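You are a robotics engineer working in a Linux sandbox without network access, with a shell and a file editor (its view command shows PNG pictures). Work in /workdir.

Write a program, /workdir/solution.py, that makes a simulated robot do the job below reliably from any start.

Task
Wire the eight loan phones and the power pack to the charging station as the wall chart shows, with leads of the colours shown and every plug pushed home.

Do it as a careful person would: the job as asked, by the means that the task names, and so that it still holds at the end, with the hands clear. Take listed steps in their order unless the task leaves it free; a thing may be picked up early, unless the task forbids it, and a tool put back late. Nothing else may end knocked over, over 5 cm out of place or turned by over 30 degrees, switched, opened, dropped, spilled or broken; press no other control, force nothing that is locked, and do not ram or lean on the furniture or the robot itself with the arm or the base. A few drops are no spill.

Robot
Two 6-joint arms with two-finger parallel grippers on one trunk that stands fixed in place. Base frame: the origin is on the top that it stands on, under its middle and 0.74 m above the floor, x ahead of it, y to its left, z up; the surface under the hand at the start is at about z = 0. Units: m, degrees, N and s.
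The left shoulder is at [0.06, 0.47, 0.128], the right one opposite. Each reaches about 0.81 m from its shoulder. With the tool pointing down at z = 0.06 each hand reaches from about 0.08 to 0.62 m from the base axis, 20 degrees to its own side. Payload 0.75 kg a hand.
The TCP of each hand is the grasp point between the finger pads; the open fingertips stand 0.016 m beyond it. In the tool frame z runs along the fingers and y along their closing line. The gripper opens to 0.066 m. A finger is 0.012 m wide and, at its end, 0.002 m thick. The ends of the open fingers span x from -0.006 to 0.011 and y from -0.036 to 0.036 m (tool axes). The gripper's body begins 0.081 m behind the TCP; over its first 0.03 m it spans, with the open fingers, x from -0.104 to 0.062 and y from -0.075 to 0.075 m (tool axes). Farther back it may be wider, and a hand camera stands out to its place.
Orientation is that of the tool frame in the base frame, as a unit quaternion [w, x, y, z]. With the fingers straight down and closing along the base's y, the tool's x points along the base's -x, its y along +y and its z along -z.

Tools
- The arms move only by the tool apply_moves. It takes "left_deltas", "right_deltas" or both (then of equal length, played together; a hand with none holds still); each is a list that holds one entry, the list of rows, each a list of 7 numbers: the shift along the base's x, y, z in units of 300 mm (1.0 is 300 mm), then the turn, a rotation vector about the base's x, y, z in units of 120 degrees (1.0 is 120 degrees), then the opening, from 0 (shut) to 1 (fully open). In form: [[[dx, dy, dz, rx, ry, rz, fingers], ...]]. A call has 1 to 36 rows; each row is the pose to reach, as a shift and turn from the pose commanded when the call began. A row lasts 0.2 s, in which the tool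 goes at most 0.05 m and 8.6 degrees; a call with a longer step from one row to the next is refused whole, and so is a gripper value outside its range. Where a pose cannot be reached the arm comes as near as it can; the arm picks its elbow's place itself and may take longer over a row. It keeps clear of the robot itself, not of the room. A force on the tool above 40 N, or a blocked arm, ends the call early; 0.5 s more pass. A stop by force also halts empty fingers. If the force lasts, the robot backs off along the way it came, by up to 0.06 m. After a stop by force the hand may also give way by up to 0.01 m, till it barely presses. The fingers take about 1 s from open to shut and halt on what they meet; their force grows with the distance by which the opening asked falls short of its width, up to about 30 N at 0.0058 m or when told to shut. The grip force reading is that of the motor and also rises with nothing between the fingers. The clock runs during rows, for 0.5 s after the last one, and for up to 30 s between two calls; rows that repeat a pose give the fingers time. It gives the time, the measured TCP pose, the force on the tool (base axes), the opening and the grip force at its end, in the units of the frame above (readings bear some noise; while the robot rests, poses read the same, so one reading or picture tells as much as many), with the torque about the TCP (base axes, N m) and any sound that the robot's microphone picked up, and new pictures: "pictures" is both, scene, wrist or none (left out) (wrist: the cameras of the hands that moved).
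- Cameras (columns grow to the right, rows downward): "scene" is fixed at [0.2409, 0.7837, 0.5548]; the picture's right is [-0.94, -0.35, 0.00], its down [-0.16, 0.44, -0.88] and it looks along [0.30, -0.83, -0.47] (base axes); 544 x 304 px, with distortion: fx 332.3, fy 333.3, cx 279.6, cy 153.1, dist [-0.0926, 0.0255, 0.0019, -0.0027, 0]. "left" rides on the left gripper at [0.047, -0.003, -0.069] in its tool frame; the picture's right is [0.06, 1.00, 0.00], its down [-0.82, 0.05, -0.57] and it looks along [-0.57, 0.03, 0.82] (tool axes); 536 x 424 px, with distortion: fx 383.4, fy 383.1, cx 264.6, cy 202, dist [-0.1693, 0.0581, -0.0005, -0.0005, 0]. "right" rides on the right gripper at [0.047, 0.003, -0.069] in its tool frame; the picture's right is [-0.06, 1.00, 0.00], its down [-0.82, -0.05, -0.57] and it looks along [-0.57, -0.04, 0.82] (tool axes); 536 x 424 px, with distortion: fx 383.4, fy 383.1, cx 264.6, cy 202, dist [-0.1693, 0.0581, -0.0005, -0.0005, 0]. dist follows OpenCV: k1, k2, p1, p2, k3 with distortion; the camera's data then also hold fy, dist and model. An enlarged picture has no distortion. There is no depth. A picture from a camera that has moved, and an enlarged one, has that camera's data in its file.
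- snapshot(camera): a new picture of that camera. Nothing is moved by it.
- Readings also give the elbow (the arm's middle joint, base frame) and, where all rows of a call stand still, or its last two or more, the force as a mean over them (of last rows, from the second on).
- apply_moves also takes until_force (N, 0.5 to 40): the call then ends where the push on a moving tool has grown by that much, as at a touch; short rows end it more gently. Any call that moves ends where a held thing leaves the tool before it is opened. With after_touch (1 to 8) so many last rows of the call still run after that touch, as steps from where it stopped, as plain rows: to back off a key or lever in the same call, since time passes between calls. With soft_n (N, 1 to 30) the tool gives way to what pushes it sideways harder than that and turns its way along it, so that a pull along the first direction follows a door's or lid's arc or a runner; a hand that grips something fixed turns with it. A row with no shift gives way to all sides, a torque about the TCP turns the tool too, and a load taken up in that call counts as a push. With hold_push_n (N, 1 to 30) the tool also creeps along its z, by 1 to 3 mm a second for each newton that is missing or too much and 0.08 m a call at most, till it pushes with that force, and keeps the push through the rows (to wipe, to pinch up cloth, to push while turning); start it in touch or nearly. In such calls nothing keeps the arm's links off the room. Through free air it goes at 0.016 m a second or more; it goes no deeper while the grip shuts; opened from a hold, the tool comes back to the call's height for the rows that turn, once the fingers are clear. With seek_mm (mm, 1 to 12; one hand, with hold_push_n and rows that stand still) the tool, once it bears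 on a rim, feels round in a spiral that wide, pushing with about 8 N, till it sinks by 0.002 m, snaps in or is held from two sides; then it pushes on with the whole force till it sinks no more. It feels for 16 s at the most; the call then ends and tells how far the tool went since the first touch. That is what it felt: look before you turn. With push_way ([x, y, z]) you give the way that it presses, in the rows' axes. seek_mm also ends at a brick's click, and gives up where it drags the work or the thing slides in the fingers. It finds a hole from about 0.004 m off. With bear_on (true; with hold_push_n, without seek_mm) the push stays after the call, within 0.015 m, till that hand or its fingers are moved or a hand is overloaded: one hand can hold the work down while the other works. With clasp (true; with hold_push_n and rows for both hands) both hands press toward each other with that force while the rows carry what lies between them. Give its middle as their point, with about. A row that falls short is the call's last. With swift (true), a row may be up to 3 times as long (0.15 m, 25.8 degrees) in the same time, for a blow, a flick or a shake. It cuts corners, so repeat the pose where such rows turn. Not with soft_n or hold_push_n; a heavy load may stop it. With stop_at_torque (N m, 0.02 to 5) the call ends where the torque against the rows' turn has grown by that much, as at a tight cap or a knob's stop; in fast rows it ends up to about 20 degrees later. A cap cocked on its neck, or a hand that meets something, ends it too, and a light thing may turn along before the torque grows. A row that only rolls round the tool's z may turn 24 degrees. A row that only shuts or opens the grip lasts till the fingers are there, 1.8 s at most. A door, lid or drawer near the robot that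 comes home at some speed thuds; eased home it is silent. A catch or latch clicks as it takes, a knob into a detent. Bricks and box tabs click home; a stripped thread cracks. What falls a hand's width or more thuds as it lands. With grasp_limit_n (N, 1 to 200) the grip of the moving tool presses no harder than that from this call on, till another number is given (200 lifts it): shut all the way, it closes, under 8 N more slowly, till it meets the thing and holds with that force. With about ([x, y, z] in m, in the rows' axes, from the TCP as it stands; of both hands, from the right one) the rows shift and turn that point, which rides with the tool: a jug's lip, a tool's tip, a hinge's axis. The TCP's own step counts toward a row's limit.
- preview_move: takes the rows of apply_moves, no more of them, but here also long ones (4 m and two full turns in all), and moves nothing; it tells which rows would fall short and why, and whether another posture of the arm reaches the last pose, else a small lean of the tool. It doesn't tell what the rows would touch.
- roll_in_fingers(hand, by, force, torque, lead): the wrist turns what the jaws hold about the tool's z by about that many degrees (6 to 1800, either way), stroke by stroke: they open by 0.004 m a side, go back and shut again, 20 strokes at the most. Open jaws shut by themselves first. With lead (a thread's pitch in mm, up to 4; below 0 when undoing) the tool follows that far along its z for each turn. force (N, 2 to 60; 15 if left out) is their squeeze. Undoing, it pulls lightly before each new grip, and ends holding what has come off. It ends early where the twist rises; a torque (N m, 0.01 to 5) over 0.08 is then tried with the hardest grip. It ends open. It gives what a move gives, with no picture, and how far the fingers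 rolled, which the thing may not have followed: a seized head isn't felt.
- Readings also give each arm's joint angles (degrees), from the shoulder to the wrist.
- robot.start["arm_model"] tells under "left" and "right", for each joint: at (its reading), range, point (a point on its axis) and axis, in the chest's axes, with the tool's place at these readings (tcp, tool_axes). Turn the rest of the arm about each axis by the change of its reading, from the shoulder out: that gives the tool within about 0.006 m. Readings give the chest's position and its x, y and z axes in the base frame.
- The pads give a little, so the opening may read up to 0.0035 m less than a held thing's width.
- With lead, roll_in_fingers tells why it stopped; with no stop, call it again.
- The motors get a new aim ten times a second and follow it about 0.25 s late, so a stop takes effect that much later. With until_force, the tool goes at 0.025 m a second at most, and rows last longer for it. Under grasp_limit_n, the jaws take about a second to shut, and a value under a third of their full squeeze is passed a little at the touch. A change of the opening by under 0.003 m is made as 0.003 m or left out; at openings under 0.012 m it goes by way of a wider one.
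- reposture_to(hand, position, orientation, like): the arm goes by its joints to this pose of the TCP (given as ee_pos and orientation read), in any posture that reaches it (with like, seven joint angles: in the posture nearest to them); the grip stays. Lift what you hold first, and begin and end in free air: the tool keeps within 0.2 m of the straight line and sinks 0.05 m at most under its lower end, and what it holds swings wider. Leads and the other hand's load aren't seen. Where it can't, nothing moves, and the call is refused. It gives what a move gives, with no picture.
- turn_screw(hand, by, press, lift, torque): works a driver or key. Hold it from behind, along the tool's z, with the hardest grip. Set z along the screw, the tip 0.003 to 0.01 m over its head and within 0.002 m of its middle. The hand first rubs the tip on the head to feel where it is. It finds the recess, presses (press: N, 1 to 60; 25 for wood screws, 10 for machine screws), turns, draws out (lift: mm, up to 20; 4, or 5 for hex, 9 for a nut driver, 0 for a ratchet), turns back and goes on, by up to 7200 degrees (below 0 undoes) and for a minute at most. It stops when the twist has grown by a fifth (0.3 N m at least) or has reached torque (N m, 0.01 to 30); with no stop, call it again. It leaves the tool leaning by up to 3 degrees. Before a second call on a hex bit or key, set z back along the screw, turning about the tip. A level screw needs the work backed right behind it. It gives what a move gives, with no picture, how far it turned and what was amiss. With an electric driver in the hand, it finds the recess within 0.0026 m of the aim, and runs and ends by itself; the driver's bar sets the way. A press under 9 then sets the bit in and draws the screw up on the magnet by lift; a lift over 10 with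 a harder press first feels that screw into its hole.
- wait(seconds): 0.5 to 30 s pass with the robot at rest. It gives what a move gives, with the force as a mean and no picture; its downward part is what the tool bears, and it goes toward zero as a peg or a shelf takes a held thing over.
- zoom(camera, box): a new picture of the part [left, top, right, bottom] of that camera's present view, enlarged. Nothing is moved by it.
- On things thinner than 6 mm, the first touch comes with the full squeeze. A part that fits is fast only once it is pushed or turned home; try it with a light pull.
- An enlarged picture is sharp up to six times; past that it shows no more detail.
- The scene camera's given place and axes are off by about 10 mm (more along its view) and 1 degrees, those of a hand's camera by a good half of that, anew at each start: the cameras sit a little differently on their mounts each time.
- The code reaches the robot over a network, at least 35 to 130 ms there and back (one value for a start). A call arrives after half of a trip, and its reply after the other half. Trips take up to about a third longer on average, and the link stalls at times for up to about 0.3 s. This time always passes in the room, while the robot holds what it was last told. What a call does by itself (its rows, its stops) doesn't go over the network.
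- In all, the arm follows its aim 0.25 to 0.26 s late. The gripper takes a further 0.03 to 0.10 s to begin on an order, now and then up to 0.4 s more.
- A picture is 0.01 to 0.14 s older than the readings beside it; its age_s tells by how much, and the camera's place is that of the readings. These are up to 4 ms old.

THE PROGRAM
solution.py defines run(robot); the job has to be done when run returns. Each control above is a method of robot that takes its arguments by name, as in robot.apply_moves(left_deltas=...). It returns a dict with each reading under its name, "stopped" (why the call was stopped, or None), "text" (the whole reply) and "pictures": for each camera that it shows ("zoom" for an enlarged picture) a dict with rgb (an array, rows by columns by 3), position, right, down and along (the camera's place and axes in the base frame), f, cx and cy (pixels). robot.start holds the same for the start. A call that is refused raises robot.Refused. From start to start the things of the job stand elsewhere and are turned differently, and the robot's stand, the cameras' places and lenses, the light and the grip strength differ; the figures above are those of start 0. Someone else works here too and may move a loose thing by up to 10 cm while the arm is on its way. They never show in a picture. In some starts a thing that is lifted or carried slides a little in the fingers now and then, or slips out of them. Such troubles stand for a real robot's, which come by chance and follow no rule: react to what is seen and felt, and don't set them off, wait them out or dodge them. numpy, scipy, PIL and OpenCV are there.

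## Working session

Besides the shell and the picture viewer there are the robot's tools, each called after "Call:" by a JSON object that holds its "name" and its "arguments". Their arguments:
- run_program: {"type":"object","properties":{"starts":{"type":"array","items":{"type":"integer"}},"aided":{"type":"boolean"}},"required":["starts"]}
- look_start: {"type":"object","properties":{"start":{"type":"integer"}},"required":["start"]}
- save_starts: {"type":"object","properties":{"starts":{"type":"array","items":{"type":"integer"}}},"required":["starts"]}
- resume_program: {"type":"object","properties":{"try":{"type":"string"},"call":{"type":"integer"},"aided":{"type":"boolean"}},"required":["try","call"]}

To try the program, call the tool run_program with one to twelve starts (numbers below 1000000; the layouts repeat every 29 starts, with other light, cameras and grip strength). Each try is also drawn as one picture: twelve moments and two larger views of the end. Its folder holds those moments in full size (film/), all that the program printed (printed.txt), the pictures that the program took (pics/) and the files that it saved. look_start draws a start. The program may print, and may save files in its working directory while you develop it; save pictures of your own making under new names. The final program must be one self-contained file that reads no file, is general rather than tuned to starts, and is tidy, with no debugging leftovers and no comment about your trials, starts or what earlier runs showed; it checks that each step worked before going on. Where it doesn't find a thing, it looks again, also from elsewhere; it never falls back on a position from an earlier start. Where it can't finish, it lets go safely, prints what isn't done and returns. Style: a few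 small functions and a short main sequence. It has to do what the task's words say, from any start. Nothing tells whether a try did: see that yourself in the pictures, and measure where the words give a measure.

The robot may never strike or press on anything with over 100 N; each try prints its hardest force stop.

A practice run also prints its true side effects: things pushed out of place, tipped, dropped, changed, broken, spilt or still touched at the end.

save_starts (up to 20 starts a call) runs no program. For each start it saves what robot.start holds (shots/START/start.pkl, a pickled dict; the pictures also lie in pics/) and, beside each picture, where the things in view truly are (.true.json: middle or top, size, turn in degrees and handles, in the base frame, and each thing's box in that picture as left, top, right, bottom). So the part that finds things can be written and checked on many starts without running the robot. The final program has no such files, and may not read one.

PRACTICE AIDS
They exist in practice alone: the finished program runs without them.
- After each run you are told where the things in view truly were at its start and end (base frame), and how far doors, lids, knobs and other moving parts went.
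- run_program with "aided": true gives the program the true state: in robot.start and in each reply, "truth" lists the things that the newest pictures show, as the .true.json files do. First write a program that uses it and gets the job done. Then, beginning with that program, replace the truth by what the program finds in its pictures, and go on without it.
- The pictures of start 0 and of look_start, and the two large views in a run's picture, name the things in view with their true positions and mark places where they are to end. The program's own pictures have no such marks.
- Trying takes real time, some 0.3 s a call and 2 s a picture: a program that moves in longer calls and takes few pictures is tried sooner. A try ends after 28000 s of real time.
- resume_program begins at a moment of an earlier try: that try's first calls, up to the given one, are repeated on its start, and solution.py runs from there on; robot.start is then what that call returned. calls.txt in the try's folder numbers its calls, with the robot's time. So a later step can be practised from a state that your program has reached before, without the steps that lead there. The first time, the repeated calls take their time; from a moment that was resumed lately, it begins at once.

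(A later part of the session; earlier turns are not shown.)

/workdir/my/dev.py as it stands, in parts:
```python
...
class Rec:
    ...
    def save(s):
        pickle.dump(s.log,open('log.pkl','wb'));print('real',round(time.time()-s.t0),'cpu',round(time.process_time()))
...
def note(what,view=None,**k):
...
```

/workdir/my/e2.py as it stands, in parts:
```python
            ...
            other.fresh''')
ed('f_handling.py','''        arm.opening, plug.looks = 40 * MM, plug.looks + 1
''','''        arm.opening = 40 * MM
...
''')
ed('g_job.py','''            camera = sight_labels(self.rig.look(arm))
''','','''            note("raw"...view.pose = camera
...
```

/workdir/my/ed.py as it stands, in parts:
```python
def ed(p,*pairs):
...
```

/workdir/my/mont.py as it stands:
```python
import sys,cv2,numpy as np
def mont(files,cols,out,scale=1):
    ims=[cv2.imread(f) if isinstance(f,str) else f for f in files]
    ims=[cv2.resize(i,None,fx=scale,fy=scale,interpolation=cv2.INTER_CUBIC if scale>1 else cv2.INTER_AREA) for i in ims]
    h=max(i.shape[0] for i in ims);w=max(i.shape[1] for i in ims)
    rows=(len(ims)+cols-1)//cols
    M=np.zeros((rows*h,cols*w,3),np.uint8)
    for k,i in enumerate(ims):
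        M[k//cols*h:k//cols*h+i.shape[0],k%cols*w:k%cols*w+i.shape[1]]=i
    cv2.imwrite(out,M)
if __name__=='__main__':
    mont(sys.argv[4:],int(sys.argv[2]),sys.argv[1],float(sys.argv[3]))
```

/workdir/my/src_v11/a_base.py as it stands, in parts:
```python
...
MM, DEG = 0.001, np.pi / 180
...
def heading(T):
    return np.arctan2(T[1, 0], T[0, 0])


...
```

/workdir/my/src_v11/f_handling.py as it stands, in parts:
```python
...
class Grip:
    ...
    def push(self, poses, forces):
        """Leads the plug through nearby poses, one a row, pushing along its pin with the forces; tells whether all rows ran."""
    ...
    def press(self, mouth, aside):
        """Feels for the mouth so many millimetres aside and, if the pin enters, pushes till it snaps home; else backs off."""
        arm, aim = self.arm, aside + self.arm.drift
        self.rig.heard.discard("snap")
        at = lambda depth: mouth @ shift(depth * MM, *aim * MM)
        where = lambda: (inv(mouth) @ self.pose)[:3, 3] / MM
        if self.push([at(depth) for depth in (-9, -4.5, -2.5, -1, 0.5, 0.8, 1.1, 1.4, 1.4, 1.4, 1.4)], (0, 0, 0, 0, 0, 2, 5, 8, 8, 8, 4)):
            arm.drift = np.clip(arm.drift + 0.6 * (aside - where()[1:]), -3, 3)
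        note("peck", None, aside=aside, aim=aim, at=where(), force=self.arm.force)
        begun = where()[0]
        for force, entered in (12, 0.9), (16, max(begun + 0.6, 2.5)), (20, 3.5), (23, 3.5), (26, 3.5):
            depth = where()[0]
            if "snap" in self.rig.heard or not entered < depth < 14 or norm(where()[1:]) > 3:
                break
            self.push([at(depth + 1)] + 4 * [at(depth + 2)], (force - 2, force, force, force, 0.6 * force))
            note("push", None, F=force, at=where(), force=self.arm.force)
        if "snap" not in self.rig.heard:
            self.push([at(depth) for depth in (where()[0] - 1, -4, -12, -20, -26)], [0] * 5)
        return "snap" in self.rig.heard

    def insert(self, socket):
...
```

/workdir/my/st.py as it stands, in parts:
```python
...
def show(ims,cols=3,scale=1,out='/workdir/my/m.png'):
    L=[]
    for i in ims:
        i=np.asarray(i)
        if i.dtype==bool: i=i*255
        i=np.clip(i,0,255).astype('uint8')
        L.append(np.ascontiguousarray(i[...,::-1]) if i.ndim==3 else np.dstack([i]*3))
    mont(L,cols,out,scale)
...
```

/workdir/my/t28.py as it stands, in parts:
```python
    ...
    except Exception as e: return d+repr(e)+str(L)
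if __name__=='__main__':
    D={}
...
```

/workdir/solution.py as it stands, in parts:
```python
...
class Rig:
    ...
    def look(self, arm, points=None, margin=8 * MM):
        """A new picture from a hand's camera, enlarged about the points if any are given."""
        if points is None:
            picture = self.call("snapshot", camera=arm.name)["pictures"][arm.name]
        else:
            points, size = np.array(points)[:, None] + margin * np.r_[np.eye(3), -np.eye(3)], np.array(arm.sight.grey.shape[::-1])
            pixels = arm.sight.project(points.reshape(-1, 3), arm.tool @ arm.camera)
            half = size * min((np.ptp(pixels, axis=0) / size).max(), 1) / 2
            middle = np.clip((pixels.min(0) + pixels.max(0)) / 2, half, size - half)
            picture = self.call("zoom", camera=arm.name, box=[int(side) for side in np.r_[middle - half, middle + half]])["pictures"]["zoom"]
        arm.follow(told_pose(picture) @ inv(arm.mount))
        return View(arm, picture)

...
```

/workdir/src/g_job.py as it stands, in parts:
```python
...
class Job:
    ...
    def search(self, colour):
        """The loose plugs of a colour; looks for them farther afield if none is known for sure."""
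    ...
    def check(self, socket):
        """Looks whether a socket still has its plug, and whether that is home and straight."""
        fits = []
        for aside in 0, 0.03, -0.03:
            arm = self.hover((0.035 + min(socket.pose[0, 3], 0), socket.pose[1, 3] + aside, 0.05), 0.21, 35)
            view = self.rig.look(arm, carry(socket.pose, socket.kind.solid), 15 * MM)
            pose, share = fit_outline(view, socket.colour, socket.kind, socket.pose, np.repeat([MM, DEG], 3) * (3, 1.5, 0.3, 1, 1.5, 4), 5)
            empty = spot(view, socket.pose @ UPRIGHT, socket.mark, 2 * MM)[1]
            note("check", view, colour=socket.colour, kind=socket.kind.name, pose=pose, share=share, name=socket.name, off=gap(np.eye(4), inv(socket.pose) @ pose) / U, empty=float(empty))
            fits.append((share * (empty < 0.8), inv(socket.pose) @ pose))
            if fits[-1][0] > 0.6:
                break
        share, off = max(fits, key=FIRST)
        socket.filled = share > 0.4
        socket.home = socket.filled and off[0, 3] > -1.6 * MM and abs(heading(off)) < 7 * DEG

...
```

View /workdir/my/m.png

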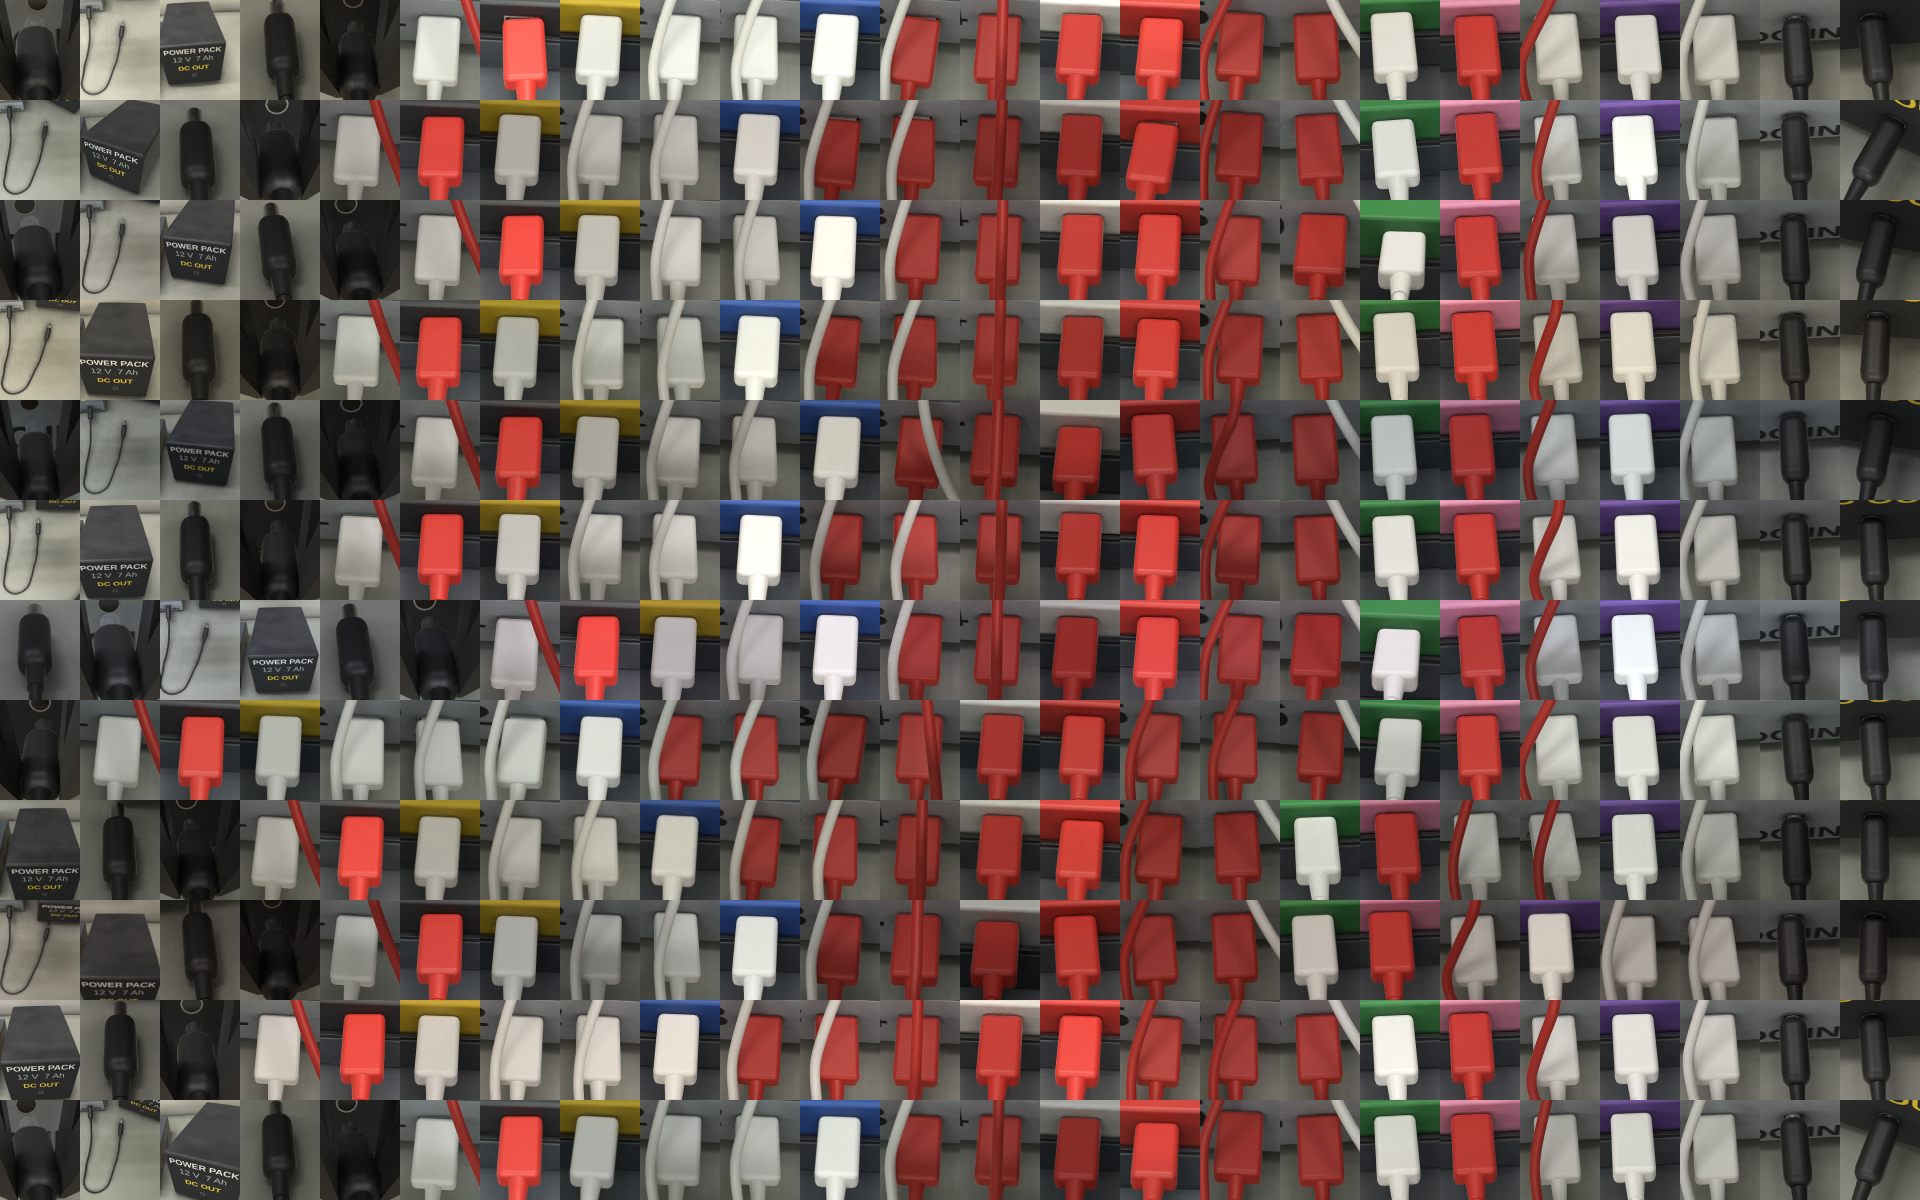

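```bash
cd /workdir; python - <<'E'
import sys;sys.path.insert(0,'/workdir/my')
from st import *
from PIL import Image
L=[]
for s,k in ((186,6),(186,11),(187,14)):
    f=sorted(glob.glob(f'/workdir/runs/052_start{s}/pics/*.png'),key=lambda x:int(os.path.basename(x).split('_')[0]))[-24:][k]
    im=np.array(Image.open(f).convert('RGB'))[::-1,::-1].astype('f');L.append(cv2.resize(255*(im[30:330,130:410]/255)**.7,None,fx=1.6,fy=1.6))
show(L,3,1)
import re
R=[]
for d in sorted(glob.glob('/workdir/runs/04[578]_*')):
    best={}
    for l in open(d+'/out.txt'):
        m=re.search(r'check.*share=([\d.]+) name=(.*) off=\[(.*)\]',l)
        if m and float(m[1])>best.get(m[2],(0,))[0]: best[m[2]]=(float(m[1]),np.array(m[3].split(),float))
    R+=[(d[-12:],k,*v) for k,v in best.items()]
O=np.array([r[3] for r in R]);print(len(R),np.percentile(O[:,0],[0,1,5,50,95,100]),np.percentile(abs(O[:,5]),[50,90,95,99,100]))
for r in R:
    if r[3][0]<-.9 or abs(r[3][5])>3.3: print(*r)
E
```

```text
592 [-1.31 -0.81 -0.25  0.7   1.4   6.47] [0.24 0.86 1.16 2.25 4.25]
s/045_start1 port 8 0.8 [-1.31  0.13  0.34 -0.4   1.41 -1.27]
/045_start26 port 1 0.82 [-1.24 -1.71 -0.1  -0.    0.72 -1.17]
047_start122 port 8 0.82 [-1.01 -0.04  0.24 -0.51  2.01 -1.55]
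047_start134 port 8 0.7 [ 0.72  0.25  0.34 -0.07  0.53 -4.25]
048_start166 the phone in bay 4 0.91 [-0.97 -0.39  0.06 -0.59 -0.62  1.34]
```

View /workdir/my/m.png

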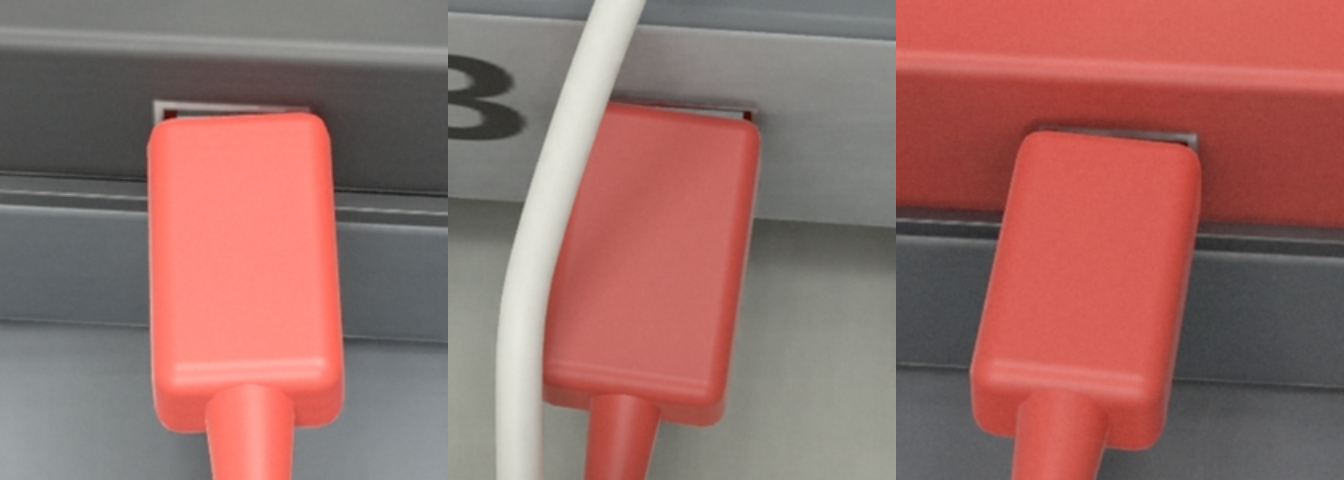

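```bash
cd /workdir; cmp solution.py my/final_v11.py && echo same; cat > my/cp.py <<'E'
import sys;sys.path.insert(0,'/workdir/my')
from st import *
from PIL import Image
import json
def calls(d):
    f=sorted(glob.glob(f'/workdir/runs/{d}/pics/*.png'),key=lambda x:int(os.path.basename(x).split('_')[0]))[3:]
    C=[l.split() for l in open(f'/workdir/runs/{d}/calls.txt')]
    return [(int(c[0]),float(c[1]),f.pop(0) if c[3] in('snapshot','zoom') else None) for c in C]
def tile(c,size=(200,158)):
    im=np.ascontiguousarray(np.array(Image.open(c[2]).convert('RGB').resize(size))[::-1,::-1]);cv2.putText(im,str(c[0]),(3,18),0,.6,(0,255,255),2);return im
if __name__=='__main__':
    C=calls(sys.argv[1]);a,b=map(int,sys.argv[2:4]);w=int(sys.argv[4])
    show([tile(c,(w,w*424//536)) for c in C if c[2] and a<=c[0]<=b],1800//w,1)
E
python my/cp.py 052_start186 200 330 200
```

```text
same
```

View /workdir/my/m.png

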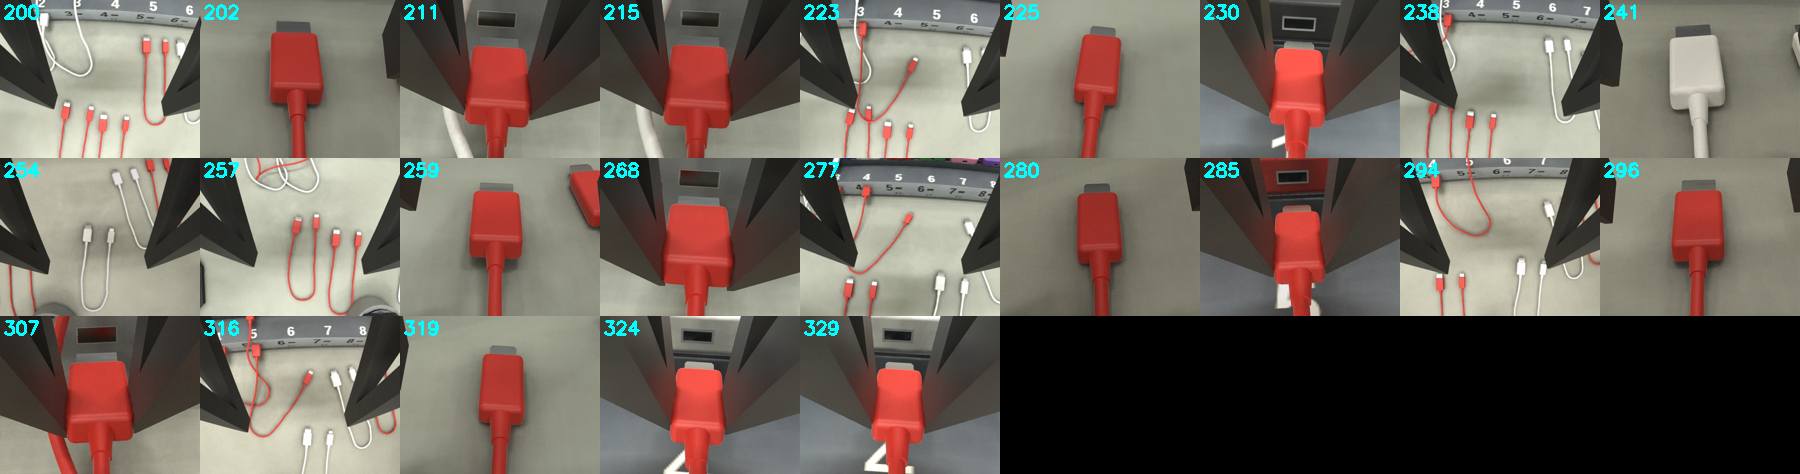

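```bash
cd /workdir; sed -n '226,238p' runs/052_start186/calls.txt | tr '\n' ';'; python - <<'E'
import sys;sys.path.insert(0,'/workdir/my')
from cp import *
C={c[0]:c for c in calls('052_start186')}
show([cv2.resize(np.array(Image.open(C[n][2]).convert('RGB'))[::-1,::-1][20:140,x:x+140],None,fx=3,fy=3,interpolation=cv2.INTER_CUBIC) for n,x in ((223,100),(238,60))],2,1)
E
cat > solution.py <<'F'
import numpy as np
from PIL import Image
def run(robot):
    print(robot.start.get('heard'),[robot.start.get(k) for k in ('left_ee_pos','left_ft_force','left_width')])
    r=robot.zoom(camera='scene',box=[200,100,440,290]);Image.fromarray(r['pictures']['zoom']['rgb']).save('a.png')
    r=robot.snapshot(camera='left');Image.fromarray(r['pictures']['left']['rgb']).save('b.png')
F
```

```text
226 402.1 s apply_moves;227 403.1 s apply_moves;228 406.9 s apply_moves;229 407.8 s apply_moves;230 407.9 s zoom;231 410.8 s apply_moves;232 412.4 s apply_moves;233 413.4 s apply_moves;234 414.3 s apply_moves;235 415.5 s apply_moves;236 416.5 s apply_moves;237 419.4 s apply_moves;238 419.4 s snapshot;
```

Call:
{"name": "resume_program", "arguments": {"try": "052_start186", "call": 233, "aided": true}}

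```text
start 186: the program ran to its end; ended at 414 s after 2 calls; force stops 2, the hardest at 40 N; side effects: cs red lead b is still touched; picture: runs/053_start186/film.png
truly, at the start (base frame, m): white lead middle [0.225, 0.305, 0.002]; wide plug middle [0.315, 0.335, 0.004], turned -84.0 degrees; narrow plug middle [0.319, 0.295, 0.004], turned -84.0 degrees; red lead middle [0.229, 0.174, 0.002]; wide plug middle [0.314, 0.224, 0.004], turned -69.0 degrees; narrow plug middle [0.318, 0.19, 0.004], turned -68.0 degrees; white lead middle [0.238, 0.133, 0.004]; wide plug middle [0.335, 0.144, 0.004], turned -93.0 degrees; narrow plug middle [0.326, 0.106, 0.004], turned -91.0 degrees; red lead middle [0.211, 0.044, 0.002]; wide plug middle [0.303, 0.069, 0.004], turned -87.0 degrees; narrow plug middle [0.304, 0.029, 0.004], turned -87.0 degrees; red lead middle [0.233, -0.027, 0.002]; wide plug middle [0.326, -0.006, 0.004], turned -90.0 degrees; narrow plug middle [0.326, -0.046, 0.004], turned -90.0 degrees; white lead middle [0.234, -0.109, 0.002]
truly, at the end (base frame, m): white lead middle [0.324, 0.215, 0.022]; wide plug middle [0.377, 0.264, 0.028], turned -93.0 degrees; narrow plug middle [0.424, 0.193, 0.067], turned -93.0 degrees; red lead middle [0.105, 0.144, 0.003]; wide plug middle [0.193, 0.157, 0.006], turned -103.0 degrees; narrow plug middle [0.2, 0.118, 0.004], turned -92.0 degrees; white lead middle [0.319, 0.15, 0.022]; wide plug middle [0.374, 0.196, 0.028], turned -93.0 degrees; narrow plug middle [0.421, 0.126, 0.067], turned -93.0 degrees; red lead middle [0.074, 0.063, 0.002]; wide plug middle [0.168, 0.079, 0.005], turned -95.0 degrees; narrow plug middle [0.166, 0.033, 0.004], turned -96.0 degrees;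 red lead middle [0.327, 0.213, 0.039]; wide plug middle [0.37, 0.128, 0.028], turned -93.0 degrees; narrow plug middle [0.426, 0.261, 0.067], turned -92.0 degrees; white lead middle [0.234, -0.109, 0.002]
None [[0.4179, 0.2623, 0.0822], [2.7, -1.0, -0.1], 0.0114]
```

View /workdir/my/m.png

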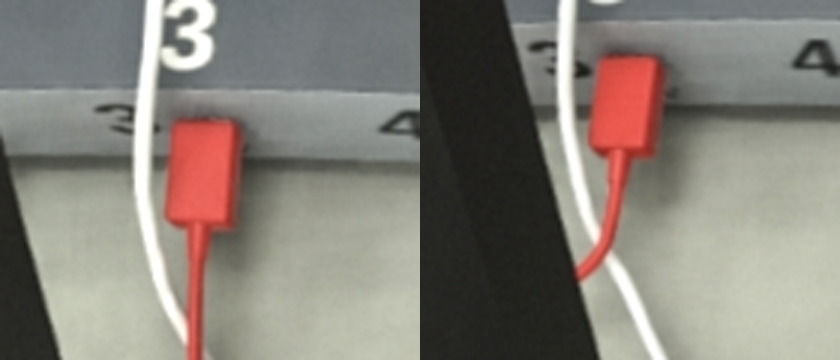

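```bash
cd /workdir; cp my/final_v11.py solution.py; cat > my/t30.py <<'E'
import re,glob,sys,numpy as np,collections
np.set_printoptions(precision=2,suppress=True,linewidth=200)
R=[]
for d in sorted(glob.glob('/workdir/runs/'+sys.argv[1]+'_*')):
    best={};seat={};cur=[]
    for l in open(d+'/out.txt'):
        if ' peck ' in l: cur=[l]
        elif ' push ' in l or 'reply' in l: cur.append(l)
        if m:=re.search(r'SEATED name=(.*)',l):
            P=[x for x in cur if 'reply' not in x];F=re.search(r'F=(\d+)',P[-1])
            seat[m[1]]=(int(F[1]) if F else 8,float(re.search(r' at=\[\s*(\S+)',P[-1])[1]),any('force' in x and 'reply' in x for x in cur))
        m=re.search(r'check.*share=([\d.]+) name=(.*) off=\[(.*)\]',l)
        if m and float(m[1])>best.get(m[2],(0,))[0]: best[m[2]]=(float(m[1]),np.array(m[3].split(),float))
    for k,(s,o) in best.items():
        if k in seat and s>.4: R.append((d[-12:],k,'wide' if 'port' in k else 'narrow' if 'phone' in k else 'barrel',*seat[k],o[0],o[5]))
for kind in 'wide','narrow','barrel':
    for F in 8,12,16,20,23,26:
        for stop in 0,1:
            A=np.array([r[4:] for r in R if r[2]==kind and r[3]==F and r[5]==stop],float)
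            if len(A): print(kind,F,'stop' if stop else '    ',len(A),'depth',np.percentile(A[:,0],[0,50,100]),'x',np.percentile(A[:,2],[0,10,50,90]),'yaw',np.percentile(abs(A[:,3]),[50,90,100]))
E
python my/t30.py '04[578]'; grep -m2 -B1 -A3 snap runs/048_start173/out.txt | cut -c1-260
```

```text
wide 12      102 depth [ 7.79  9.7  11.63] x [-1.31 -0.5   0.43  0.95] yaw [0.46 1.75 4.25]
wide 12 stop 1 depth [9.95 9.95 9.95] x [0.6 0.6 0.6 0.6] yaw [0.02 0.02 0.02]
wide 16      145 depth [ 9.09 10.36 12.19] x [-0.1   0.35  0.76  1.26] yaw [0.18 0.53 2.31]
wide 16 stop 16 depth [ 8.84 10.59 11.77] x [-0.48  0.22  0.59  1.3 ] yaw [0.24 1.03 1.15]
narrow 12      182 depth [ 6.88  8.13 10.46] x [-0.45  0.27  0.75  1.27] yaw [0.24 0.6  1.43]
narrow 12 stop 14 depth [ 6.48  7.64 10.74] x [-0.97 -0.59  0.39  1.31] yaw [0.33 1.98 2.85]
narrow 16      43 depth [ 7.23  8.18 10.  ] x [0.12 0.52 0.77 1.19] yaw [0.14 0.54 0.81]
narrow 16 stop 24 depth [ 6.5   8.29 10.64] x [-0.13  0.18  0.87  1.26] yaw [0.18 0.3  0.77]
barrel 12      44 depth [ 6.9   8.86 10.56] x [-0.89 -0.48  0.5   1.04] yaw [0.43 1.01 1.53]
barrel 16      18 depth [ 7.39  9.64 10.95] x [0.16 0.27 0.69 1.56] yaw [0.39 0.7  0.84]
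barrel 16 stop 2 depth [ 9.73 10.02 10.31] x [0.42 0.44 0.54 0.63] yaw [0.33 0.35 0.35]
barrel 20 stop 1 depth [16.22 16.22 16.22] x [6.47 6.47 6.47 6.47] yaw [0.92 0.92 0.92]
95 175s push F=12 at=[ 8.67  0.11 -0.28] force=[-15.4   8.    2.1]
96 177s    reply text=heard: snap
96 177s push F=16 at=[10.99 -0.08 -0.5 ] force=[-24.9  10.1   2.9]
96 177s SEATED name=port 1
102 184s table
--
155 266s peck aside=(0, 0) aim=[-1.04 -2.19] at=[ 4.16 -0.37 -1.39] force=[-10.6   4.7   1.1]
156 267s    reply text=heard: snap
156 267s push F=12 at=[ 9.74  0.19 -1.62] force=[-17.9  10.   -0.6]
156 267s SEATED name=the phone in bay 2
159 270s checkpoint link=port 2 call=159
```

```bash
cd /workdir/my; python - <<'E'
from ed import ed
ed('f_handling.py','''        if "snap" not in self.rig.heard:
            self.push([at(depth) for depth in (where()[0] - 1, -4, -12, -20, -26)], [0] * 5)
''','''        if "snap" in self.rig.heard:   # the catch takes just before the end of the pin's way
            self.push(5 * [at(where()[0] + 1)], (11, 13, 13, 13, 8))
            note("seat", None, at=where(), force=self.arm.force)
        else:
            self.push([at(depth) for depth in (where()[0] - 1, -4, -12, -20, -26)], [0] * 5)
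''')
ed('g_job.py','off[0, 3] > -1.6 * MM and abs(heading(off)) < 7 * DEG','off[0, 3] > -MM and abs(heading(off)) < 5 * DEG')
E
python lint.py; python builddev.py; rm -rf src_v12; cp -r ../src src_v12
```

```text
attrs? {'random': 155, 'as_matrix': 273, 'Refused': 356, 'as_rotvec': 42, 'start': 351}
unused ['LABEL', 'SOCKET', 'VOLTS']
```

Call:
{"name": "run_program", "arguments": {"starts": [198,199,200,201,202,215,216,210]}}

```text
start 198: the program ran to its end; ended at 989 s after 528 calls; force stops 2, the hardest at 40 N; side effects: none; picture: runs/054_start198/film.png
truly, at the start (base frame, m): white lead middle [0.174, 0.319, 0.002]; wide plug middle [0.268, 0.333, 0.004], turned -94.0 degrees; narrow plug middle [0.265, 0.293, 0.004], turned -94.0 degrees; red lead middle [0.233, 0.251, 0.002]; wide plug middle [0.326, 0.272, 0.004], turned -90.0 degrees; narrow plug middle [0.326, 0.232, 0.004], turned -90.0 degrees; white lead middle [0.194, 0.167, 0.002]; wide plug middle [0.285, 0.197, 0.004], turned -84.0 degrees; narrow plug middle [0.288, 0.157, 0.004], turned -84.0 degrees; red lead middle [0.201, 0.078, 0.002]; wide plug middle [0.288, 0.118, 0.004], turned -78.0 degrees; narrow plug middle [0.296, 0.079, 0.004], turned -78.0 degrees; red lead middle [0.233, 0.023, 0.002]; wide plug middle [0.326, 0.044, 0.004], turned -90.0 degrees; narrow plug middle [0.326, 0.004, 0.004], turned -90.0 degrees; white lead middle [0.233, -0.053, 0.002]
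truly, at the end (base frame, m): white lead middle [0.33, 0.271, 0.022]; wide plug middle [0.384, 0.319, 0.028], turned -93.0 degrees; narrow plug middle [0.43, 0.248, 0.067], turned -93.0 degrees; red lead middle [0.319, 0.069, 0.022]; wide plug middle [0.373, 0.116, 0.028], turned -93.0 degrees; narrow plug middle [0.42, 0.044, 0.067], turned -93.0 degrees; white lead middle [0.326, 0.204, 0.022]; wide plug middle [0.38, 0.251, 0.028], turned -93.0 degrees; narrow plug middle [0.427, 0.181, 0.067], turned -93.0 degrees; red lead middle [0.325, 0.11, 0.038]; wide plug middle [0.37, 0.048, 0.028], turned -93.0 degrees; narrow plug middle [0.424, 0.112, 0.067], turned -93.0 degrees; red lead middle [0.335, 0.269, 0.038]; wide plug middle [0.377, 0.184, 0.028], turned -93.0 degrees; narrow plug middle [0.434, 0.316, 0.067], turned -92.0 degrees; white lead middle [0.31, -0.134, 0.023]
All leads are wired and their plugs are home.
real 2207 cpu 92

start 199: the program ran to its end; ended at 1081 s after 579 calls; force stops 19, the hardest at 40 N; side effects: none; picture: runs/054_start199/film.png
truly, at the start (base frame, m): white lead middle [0.261, 0.277, 0.002]; wide plug middle [0.356, 0.286, 0.004], turned -97.0 degrees; narrow plug middle [0.35, 0.246, 0.004], turned -97.0 degrees; red lead middle [0.306, 0.189, 0.002]; wide plug middle [0.401, 0.191, 0.004], turned -101.0 degrees; narrow plug middle [0.393, 0.152, 0.004], turned -101.0 degrees; white lead middle [0.304, 0.079, 0.002]; wide plug middle [0.393, 0.114, 0.004], turned -81.0 degrees; narrow plug middle [0.399, 0.075, 0.004], turned -81.0 degrees; red lead middle [0.287, 0.007, 0.002]; wide plug middle [0.381, 0.024, 0.004], turned -92.0 degrees; narrow plug middle [0.379, -0.016, 0.004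], turned -92.0 degrees; red lead middle [0.262, -0.058, 0.003]; wide plug middle [0.358, -0.052, 0.004], turned -94.0 degrees; narrow plug middle [0.351, -0.068, 0.004], turned -83.0 degrees; white lead middle [0.263, -0.11, 0.003]
truly, at the end (base frame, m): white lead middle [0.379, 0.162, 0.023]; wide plug middle [0.43, 0.213, 0.028], turned -89.0 degrees; narrow plug middle [0.482, 0.147, 0.067], turned -88.0 degrees; red lead middle [0.385, 0.159, 0.038]; wide plug middle [0.434, 0.078, 0.028], turned -89.0 degrees; narrow plug middle [0.48, 0.214, 0.067], turned -88.0 degrees; white lead middle [0.382, 0.093, 0.022]; wide plug middle [0.432, 0.145, 0.028], turned -88.0 degrees; narrow plug middle [0.484, 0.079, 0.067], turned -88.0 degrees; red lead middle [0.39, -0.045, 0.024]; wide plug middle [0.436, 0.01, 0.028], turned -89.0 degrees; narrow plug middle [0.488, -0.057, 0.067], turned -88.0 degrees; red lead middle [0.388, -0.001, 0.035]; wide plug middle [0.438, -0.059, 0.028], turned -88.0 degrees; narrow plug middle [0.486, 0.011, 0.067], turned -88.0 degrees; white lead middle [0.392, -0.245, 0.023]
All leads are wired and their plugs are home.
real 2458 cpu 108

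start 200: the program ran to its end; ended at 1147 s after 594 calls; force stops 4, the hardest at 40 N; side effects: none; picture: runs/054_start200/film.png
truly, at the start (base frame, m): white lead middle [0.176, 0.264, 0.002]; wide plug middle [0.26, 0.307, 0.004], turned -75.0 degrees; narrow plug middle [0.27, 0.269, 0.004], turned -75.0 degrees; red lead middle [0.111, 0.199, 0.002]; wide plug middle [0.203, 0.224, 0.004], turned -87.0 degrees; white lead middle [0.15, 0.105, 0.003]; wide plug middle [0.24, 0.146, 0.004], turned -75.0 degrees; red lead middle [0.129, 0.054, 0.003]; wide plug middle [0.219, 0.063, 0.005], turned -97.0 degrees; red lead middle [0.141, -0.019, 0.002]; wide plug middle [0.234, 0.0, 0.004], turned -91.0 degrees; white lead middle [0.107, -0.11, 0.003]; wide plug middle [0.2, -0.088, 0.005], turned -90.0 degrees; white lead middle [0.168, -0.089, 0.002]; wide plug middle [0.261, -0.071, 0.004], turned -92.0 degrees; red lead middle [0.152, -0.236, 0.003]
truly, at the end (base frame, m): white lead middle [0.258, 0.211, 0.022]; red lead middle [0.254, 0.008, 0.022]; white lead middle [0.255, 0.145, 0.022]; red lead middle [0.258, 0.052, 0.036]; wide plug middle [0.305, -0.01, 0.028], turned -92.0 degrees; narrow plug middle [0.356, 0.057, 0.067], turned -91.0 degrees; red lead middle [0.262, 0.209, 0.038]; white lead middle [0.258, -0.131, 0.038]; wide plug middle [0.302, -0.215, 0.028], turned -91.0 degrees; white lead middle [0.251, -0.196, 0.022]; narrow plug middle [0.352, -0.215, 0.067], turned -91.0 degrees; red lead middle [0.253, -0.129, 0.024]; black lead middle [0.226, -0.322, 0.014]; round plug middle [0.31, -0.379, 0.029], turned -106.0 degrees; round plug middle [0.301, -0.273, 0.028], turned -91.0 degrees; power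 pack middle [0.404, -0.406, 0.048], turned -106.0 degrees
All leads are wired and their plugs are home.
real 2583 cpu 106

start 201: the program ran to its end; ended at 1116 s after 610 calls; force stops 5, the hardest at 40 N; side effects: none; picture: runs/054_start201/film.png
truly, at the start (base frame, m): white lead middle [0.252, 0.353, 0.002]; wide plug middle [0.347, 0.356, 0.004], turned -101.0 degrees; narrow plug middle [0.34, 0.316, 0.004], turned -101.0 degrees; red lead middle [0.178, 0.187, 0.002]; wide plug middle [0.27, 0.211, 0.004], turned -88.0 degrees; narrow plug middle [0.271, 0.171, 0.004], turned -88.0 degrees; white lead middle [0.231, 0.141, 0.002]; wide plug middle [0.327, 0.146, 0.004], turned -106.0 degrees; narrow plug middle [0.316, 0.108, 0.004], turned -106.0 degrees; red lead middle [0.22, 0.065, 0.002]; wide plug middle [0.316, 0.068, 0.004], turned -101.0 degrees; narrow plug middle [0.308, 0.029, 0.004], turned -101.0 degrees; red lead middle [0.21, -0.038, 0.002]; wide plug middle [0.3, -0.008, 0.004], turned -84.0 degrees; narrow plug middle [0.304, -0.048, 0.004], turned -84.0 degrees; white lead middle [0.229, -0.111, 0.002]
truly, at the end (base frame, m): white lead middle [0.327, 0.207, 0.023]; wide plug middle [0.379, 0.257, 0.028], turned -90.0 degrees; narrow plug middle [0.43, 0.189, 0.067], turned -89.0 degrees; red lead middle [0.33, 0.003, 0.022]; wide plug middle [0.382, 0.053, 0.028], turned -89.0 degrees; narrow plug middle [0.433, -0.014, 0.067], turned -89.0 degrees; white lead middle [0.339, 0.131, 0.02]; wide plug middle [0.38, 0.189, 0.028], turned -89.0 degrees; narrow plug middle [0.431, 0.122, 0.067], turned -90.0 degrees; red lead middle [0.333, 0.045, 0.037]; wide plug middle [0.383, -0.015,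 0.028], turned -89.0 degrees; narrow plug middle [0.431, 0.054, 0.067], turned -89.0 degrees; red lead middle [0.333, 0.204, 0.038]; wide plug middle [0.381, 0.121, 0.028], turned -90.0 degrees; narrow plug middle [0.429, 0.257, 0.067], turned -89.0 degrees; white lead middle [0.334, -0.201, 0.023]
Setback: the plug has shifted in the fingers.
All leads are wired and their plugs are home.
real 2562 cpu 107

start 202: the program ran to its end; ended at 1045 s after 547 calls; force stops 11, the hardest at 40 N; side effects: none; picture: runs/054_start202/film.png
truly, at the start (base frame, m): white lead middle [0.289, 0.333, 0.002]; wide plug middle [0.376, 0.293, 0.004], turned -127.0 degrees; narrow plug middle [0.351, 0.261, 0.004], turned -127.0 degrees; red lead middle [0.283, 0.201, 0.002]; wide plug middle [0.376, 0.222, 0.004], turned -90.0 degrees; narrow plug middle [0.376, 0.182, 0.004], turned -90.0 degrees; white lead middle [0.284, 0.129, 0.002]; wide plug middle [0.378, 0.142, 0.004], turned -95.0 degrees; narrow plug middle [0.374, 0.103, 0.004], turned -95.0 degrees; red lead middle [0.262, 0.055, 0.002]; wide plug middle [0.356, 0.066, 0.004], turned -96.0 degrees; narrow plug middle [0.352, 0.026, 0.004], turned -96.0 degrees; red lead middle [0.27, -0.034, 0.002]; wide plug middle [0.362, -0.01, 0.004], turned -88.0 degrees; narrow plug middle [0.363, -0.05, 0.004], turned -88.0 degrees; white lead middle [0.277, -0.096, 0.002]
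truly, at the end (base frame, m): white lead middle [0.373, 0.203, 0.022]; wide plug middle [0.423, 0.255, 0.028], turned -88.0 degrees; red lead middle [0.378, 0.001, 0.022]; wide plug middle [0.43, 0.051, 0.028], turned -88.0 degrees; white lead middle [0.375, 0.135, 0.022]; narrow plug middle [0.478, 0.12, 0.067], turned -88.0 degrees; red lead middle [0.381, 0.041, 0.04]; wide plug middle [0.432, -0.017, 0.028], turned -88.0 degrees; narrow plug middle [0.48, 0.052, 0.067], turned -88.0 degrees; red lead middle [0.378, 0.201, 0.039]; wide plug middle [0.428, 0.119, 0.028], turned -89.0 degrees; narrow plug middle [0.474, 0.256, 0.067], turned -88.0 degrees; white lead middle [0.387, -0.203, 0.024]; wide plug middle [0.436, -0.153, 0.028], turned -88.0 degrees; white lead middle [0.389, -0.14, 0.04]; narrow plug middle [0.484, -0.083, 0.067], turned -88.0 degrees
All leads are wired and their plugs are home.
real 2236 cpu 103

start 215: the program ran to its end; ended at 1116 s after 598 calls; force stops 7, the hardest at 40 N; side effects: none; picture: runs/054_start215/film.png
truly, at the start (base frame, m): white lead middle [0.225, 0.305, 0.002]; wide plug middle [0.315, 0.335, 0.004], turned -84.0 degrees; narrow plug middle [0.319, 0.295, 0.004], turned -84.0 degrees; red lead middle [0.229, 0.174, 0.002]; wide plug middle [0.314, 0.224, 0.004], turned -69.0 degrees; narrow plug middle [0.318, 0.19, 0.004], turned -68.0 degrees; white lead middle [0.238, 0.133, 0.004]; wide plug middle [0.335, 0.144, 0.004], turned -93.0 degrees; narrow plug middle [0.326, 0.106, 0.004], turned -91.0 degrees; red lead middle [0.211, 0.044, 0.002]; wide plug middle [0.303, 0.069, 0.004], turned -87.0 degrees; narrow plug middle [0.304, 0.029, 0.004], turned -87.0 degrees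; red lead middle [0.233, -0.027, 0.002]; wide plug middle [0.326, -0.006, 0.004], turned -90.0 degrees; narrow plug middle [0.326, -0.046, 0.004], turned -90.0 degrees; white lead middle [0.234, -0.109, 0.002]
truly, at the end (base frame, m): white lead middle [0.323, 0.216, 0.022]; wide plug middle [0.377, 0.264, 0.028], turned -93.0 degrees; narrow plug middle [0.424, 0.193, 0.067], turned -93.0 degrees; red lead middle [0.32, 0.055, 0.037]; wide plug middle [0.365, -0.008, 0.028], turned -93.0 degrees; narrow plug middle [0.418, 0.057, 0.067], turned -92.0 degrees; white lead middle [0.32, 0.148, 0.022]; wide plug middle [0.374, 0.196, 0.028], turned -93.0 degrees; narrow plug middle [0.421, 0.126, 0.067], turned -93.0 degrees; red lead middle [0.313, 0.013, 0.023]; wide plug middle [0.368, 0.06, 0.028], turned -93.0 degrees; narrow plug middle [0.415, -0.01, 0.067], turned -93.0 degrees; red lead middle [0.328, 0.213, 0.039]; wide plug middle [0.371, 0.128, 0.028], turned -93.0 degrees; narrow plug middle [0.427, 0.261, 0.067], turned -92.0 degrees; white lead middle [0.306, -0.19, 0.023]
Setback: the plug has shifted in the fingers.
All leads are wired and their plugs are home.
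real 2553 cpu 101

start 216: the program ran to its end; ended at 1033 s after 541 calls; force stops 13, the hardest at 40 N; side effects: none; picture: runs/054_start216/film.png
truly, at the start (base frame, m): white lead middle [0.295, 0.368, 0.002]; wide plug middle [0.39, 0.375, 0.004], turned -98.0 degrees; narrow plug middle [0.384, 0.336, 0.004], turned -98.0 degrees; red lead middle [0.3, 0.243, 0.002]; wide plug middle [0.388, 0.28, 0.004], turned -79.0 degrees; narrow plug middle [0.395, 0.241, 0.004], turned -79.0 degrees; white lead middle [0.253, 0.147, 0.002]; wide plug middle [0.328, 0.205, 0.004], turned -64.0 degrees; narrow plug middle [0.345, 0.169, 0.004], turned -64.0 degrees; red lead middle [0.296, 0.092, 0.002]; wide plug middle [0.388, 0.117, 0.004], turned -87.0 degrees; narrow plug middle [0.39, 0.077, 0.004], turned -87.0 degrees; red lead middle [0.319, 0.011, 0.002]; wide plug middle [0.406, 0.041, 0.004], turned -78.0 degrees; narrow plug middle [0.415, 0.002, 0.004], turned -78.0 degrees; white lead middle [0.234, -0.032, 0.002]
truly, at the end (base frame, m): white lead middle [0.389, 0.254, 0.022]; wide plug middle [0.44, 0.305, 0.028], turned -89.0 degrees; narrow plug middle [0.492, 0.238, 0.067], turned -89.0 degrees; red lead middle [0.393, 0.052, 0.022]; narrow plug middle [0.495, 0.034, 0.067], turned -89.0 degrees; white lead middle [0.391, 0.186, 0.022]; wide plug middle [0.442, 0.237, 0.028], turned -89.0 degrees; narrow plug middle [0.493, 0.17, 0.067], turned -89.0 degrees; red lead middle [0.396, 0.093, 0.037]; wide plug middle [0.445, 0.034, 0.028], turned -89.0 degrees; narrow plug middle [0.494, 0.102, 0.067], turned -89.0 degrees; red lead middle [0.394, 0.251, 0.039]; wide plug middle [0.443, 0.169, 0.028], turned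 -90.0 degrees; narrow plug middle [0.49, 0.305, 0.067], turned -88.0 degrees; white lead middle [0.398, -0.151, 0.024]; wide plug middle [0.448, -0.103, 0.028], turned -89.0 degrees
All leads are wired and their plugs are home.
real 2318 cpu 99

start 210: the program ran to its end; ended at 1375 s after 731 calls; force stops 8, the hardest at 40 N; side effects: none; picture: runs/054_start210/film.png
truly, at the start (base frame, m): white lead middle [0.106, 0.316, 0.002]; wide plug middle [0.196, 0.356, 0.004], turned -74.0 degrees; narrow plug middle [0.198, 0.313, 0.004], turned -77.0 degrees; red lead middle [0.133, 0.251, 0.002]; wide plug middle [0.224, 0.275, 0.004], turned -86.0 degrees; narrow plug middle [0.227, 0.239, 0.004], turned -88.0 degrees; white lead middle [0.155, 0.188, 0.002]; wide plug middle [0.249, 0.203, 0.004], turned -93.0 degrees; narrow plug middle [0.247, 0.163, 0.004], turned -93.0 degrees; red lead middle [0.169, 0.174, 0.005]; wide plug middle [0.26, 0.156, 0.011], turned -115.0 degrees; red lead middle [0.201, 0.1, 0.002]; wide plug middle [0.295, 0.081, 0.004], turned -112.0 degrees; narrow plug middle [0.278, 0.045, 0.004], turned -113.0 degrees; white lead middle [0.167, -0.03, 0.002]; wide plug middle [0.262, -0.023, 0.004], turned -98.0 degrees
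truly, at the end (base frame, m): white lead middle [0.284, 0.204, 0.022]; wide plug middle [0.337, 0.253, 0.028], turned -92.0 degrees; narrow plug middle [0.385, 0.182, 0.067], turned -92.0 degrees; red lead middle [0.279, 0.069, 0.023]; wide plug middle [0.333, 0.117, 0.028], turned -93.0 degrees; narrow plug middle [0.381, 0.046, 0.067], turned -92.0 degrees; white lead middle [0.285, 0.274, 0.022]; wide plug middle [0.34, 0.321, 0.028], turned -92.0 degrees; narrow plug middle [0.387, 0.25, 0.067], turned -92.0 degrees; red lead middle [0.293, 0.27, 0.035]; wide plug middle [0.335, 0.185, 0.028], turned -92.0 degrees; narrow plug middle [0.39, 0.318, 0.067], turned -91.0 degrees; red lead middle [0.285, 0.111, 0.037]; wide plug middle [0.331, 0.049, 0.028], turned -92.0 degrees; narrow plug middle [0.383, 0.114, 0.067], turned -92.0 degrees; white lead middle [0.281, -0.071, 0.038]
Setback: the plug has shifted in the fingers.
Setback: the plug has shifted in the fingers.
Setback: a move was cut short.
All leads are wired and their plugs are home.
real 3173 cpu 125
```

```bash
cd /workdir; python my/t30.py 054; grep -c "RESEAT" runs/054_*/out.txt; grep "TROUBLE\|pop\|RESEAT\|UNPLUG\|thud\|TOW" runs/054_*/out.txt | cut -c6-130
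```

```text
wide 12      15 depth [ 7.61  9.13 11.39] x [0.08 0.23 0.71 1.13] yaw [0.09 0.33 1.24]
wide 12 stop 1 depth [9.89 9.89 9.89] x [0.65 0.65 0.65 0.65] yaw [0.1 0.1 0.1]
wide 16      42 depth [ 9.29 10.41 12.37] x [0.04 0.51 0.83 1.19] yaw [0.17 0.54 1.21]
wide 16 stop 4 depth [ 9.39 10.04 11.06] x [0.71 0.8  1.21 1.61] yaw [0.22 0.61 0.76]
wide 20 stop 2 depth [11.68 12.02 12.36] x [0.7  0.71 0.77 0.83] yaw [0.35 0.57 0.63]
narrow 12      31 depth [ 7.08  7.97 10.06] x [0.1  0.46 0.82 1.27] yaw [0.13 0.61 0.67]
narrow 12 stop 21 depth [ 7.32  8.16 10.84] x [0.38 0.47 0.83 1.53] yaw [0.17 0.47 0.67]
narrow 16      7 depth [7.55 8.54 8.9 ] x [0.73 0.79 1.05 1.27] yaw [0.18 0.53 0.61]
narrow 16 stop 5 depth [7.36 8.38 8.63] x [0.81 0.82 0.94 1.06] yaw [0.04 0.17 0.25]
barrel 12      9 depth [ 7.25  9.33 10.44] x [0.05 0.32 0.55 0.92] yaw [0.6  1.04 1.3 ]
barrel 12 stop 2 depth [7.25 8.52 9.78] x [0.88 0.94 1.2  1.45] yaw [0.77 1.17 1.27]
barrel 16      3 depth [ 8.61  9.78 10.04] x [0.64 0.68 0.85 0.91] yaw [0.78 1.14 1.23]
barrel 16 stop 1 depth [9.59 9.59 9.59] x [1.04 1.04 1.04 1.04] yaw [0.5 0.5 0.5]
barrel 20      1 depth [13.23 13.23 13.23] x [2.64 2.64 2.64 2.64] yaw [1.61 1.61 1.61]
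runs/054_start198/out.txt:0
runs/054_start199/out.txt:0
runs/054_start200/out.txt:0
runs/054_start201/out.txt:0
runs/054_start202/out.txt:0
runs/054_start210/out.txt:0
runs/054_start215/out.txt:0
runs/054_start216/out.txt:0
054_start201/out.txt:127 223s TROUBLE text=the plug has shifted in the fingers
054_start210/out.txt:89 160s    reply text=heard: thud
054_start210/out.txt:124 244s    reply text=heard: thud, thud
054_start210/out.txt:213 428s TROUBLE text=the plug has shifted in the fingers
054_start210/out.txt:296 573s TROUBLE text=the plug has shifted in the fingers
054_start210/out.txt:517 1024s TROUBLE text=a move was cut short
054_start215/out.txt:489 974s TROUBLE text=the plug has shifted in the fingers
```

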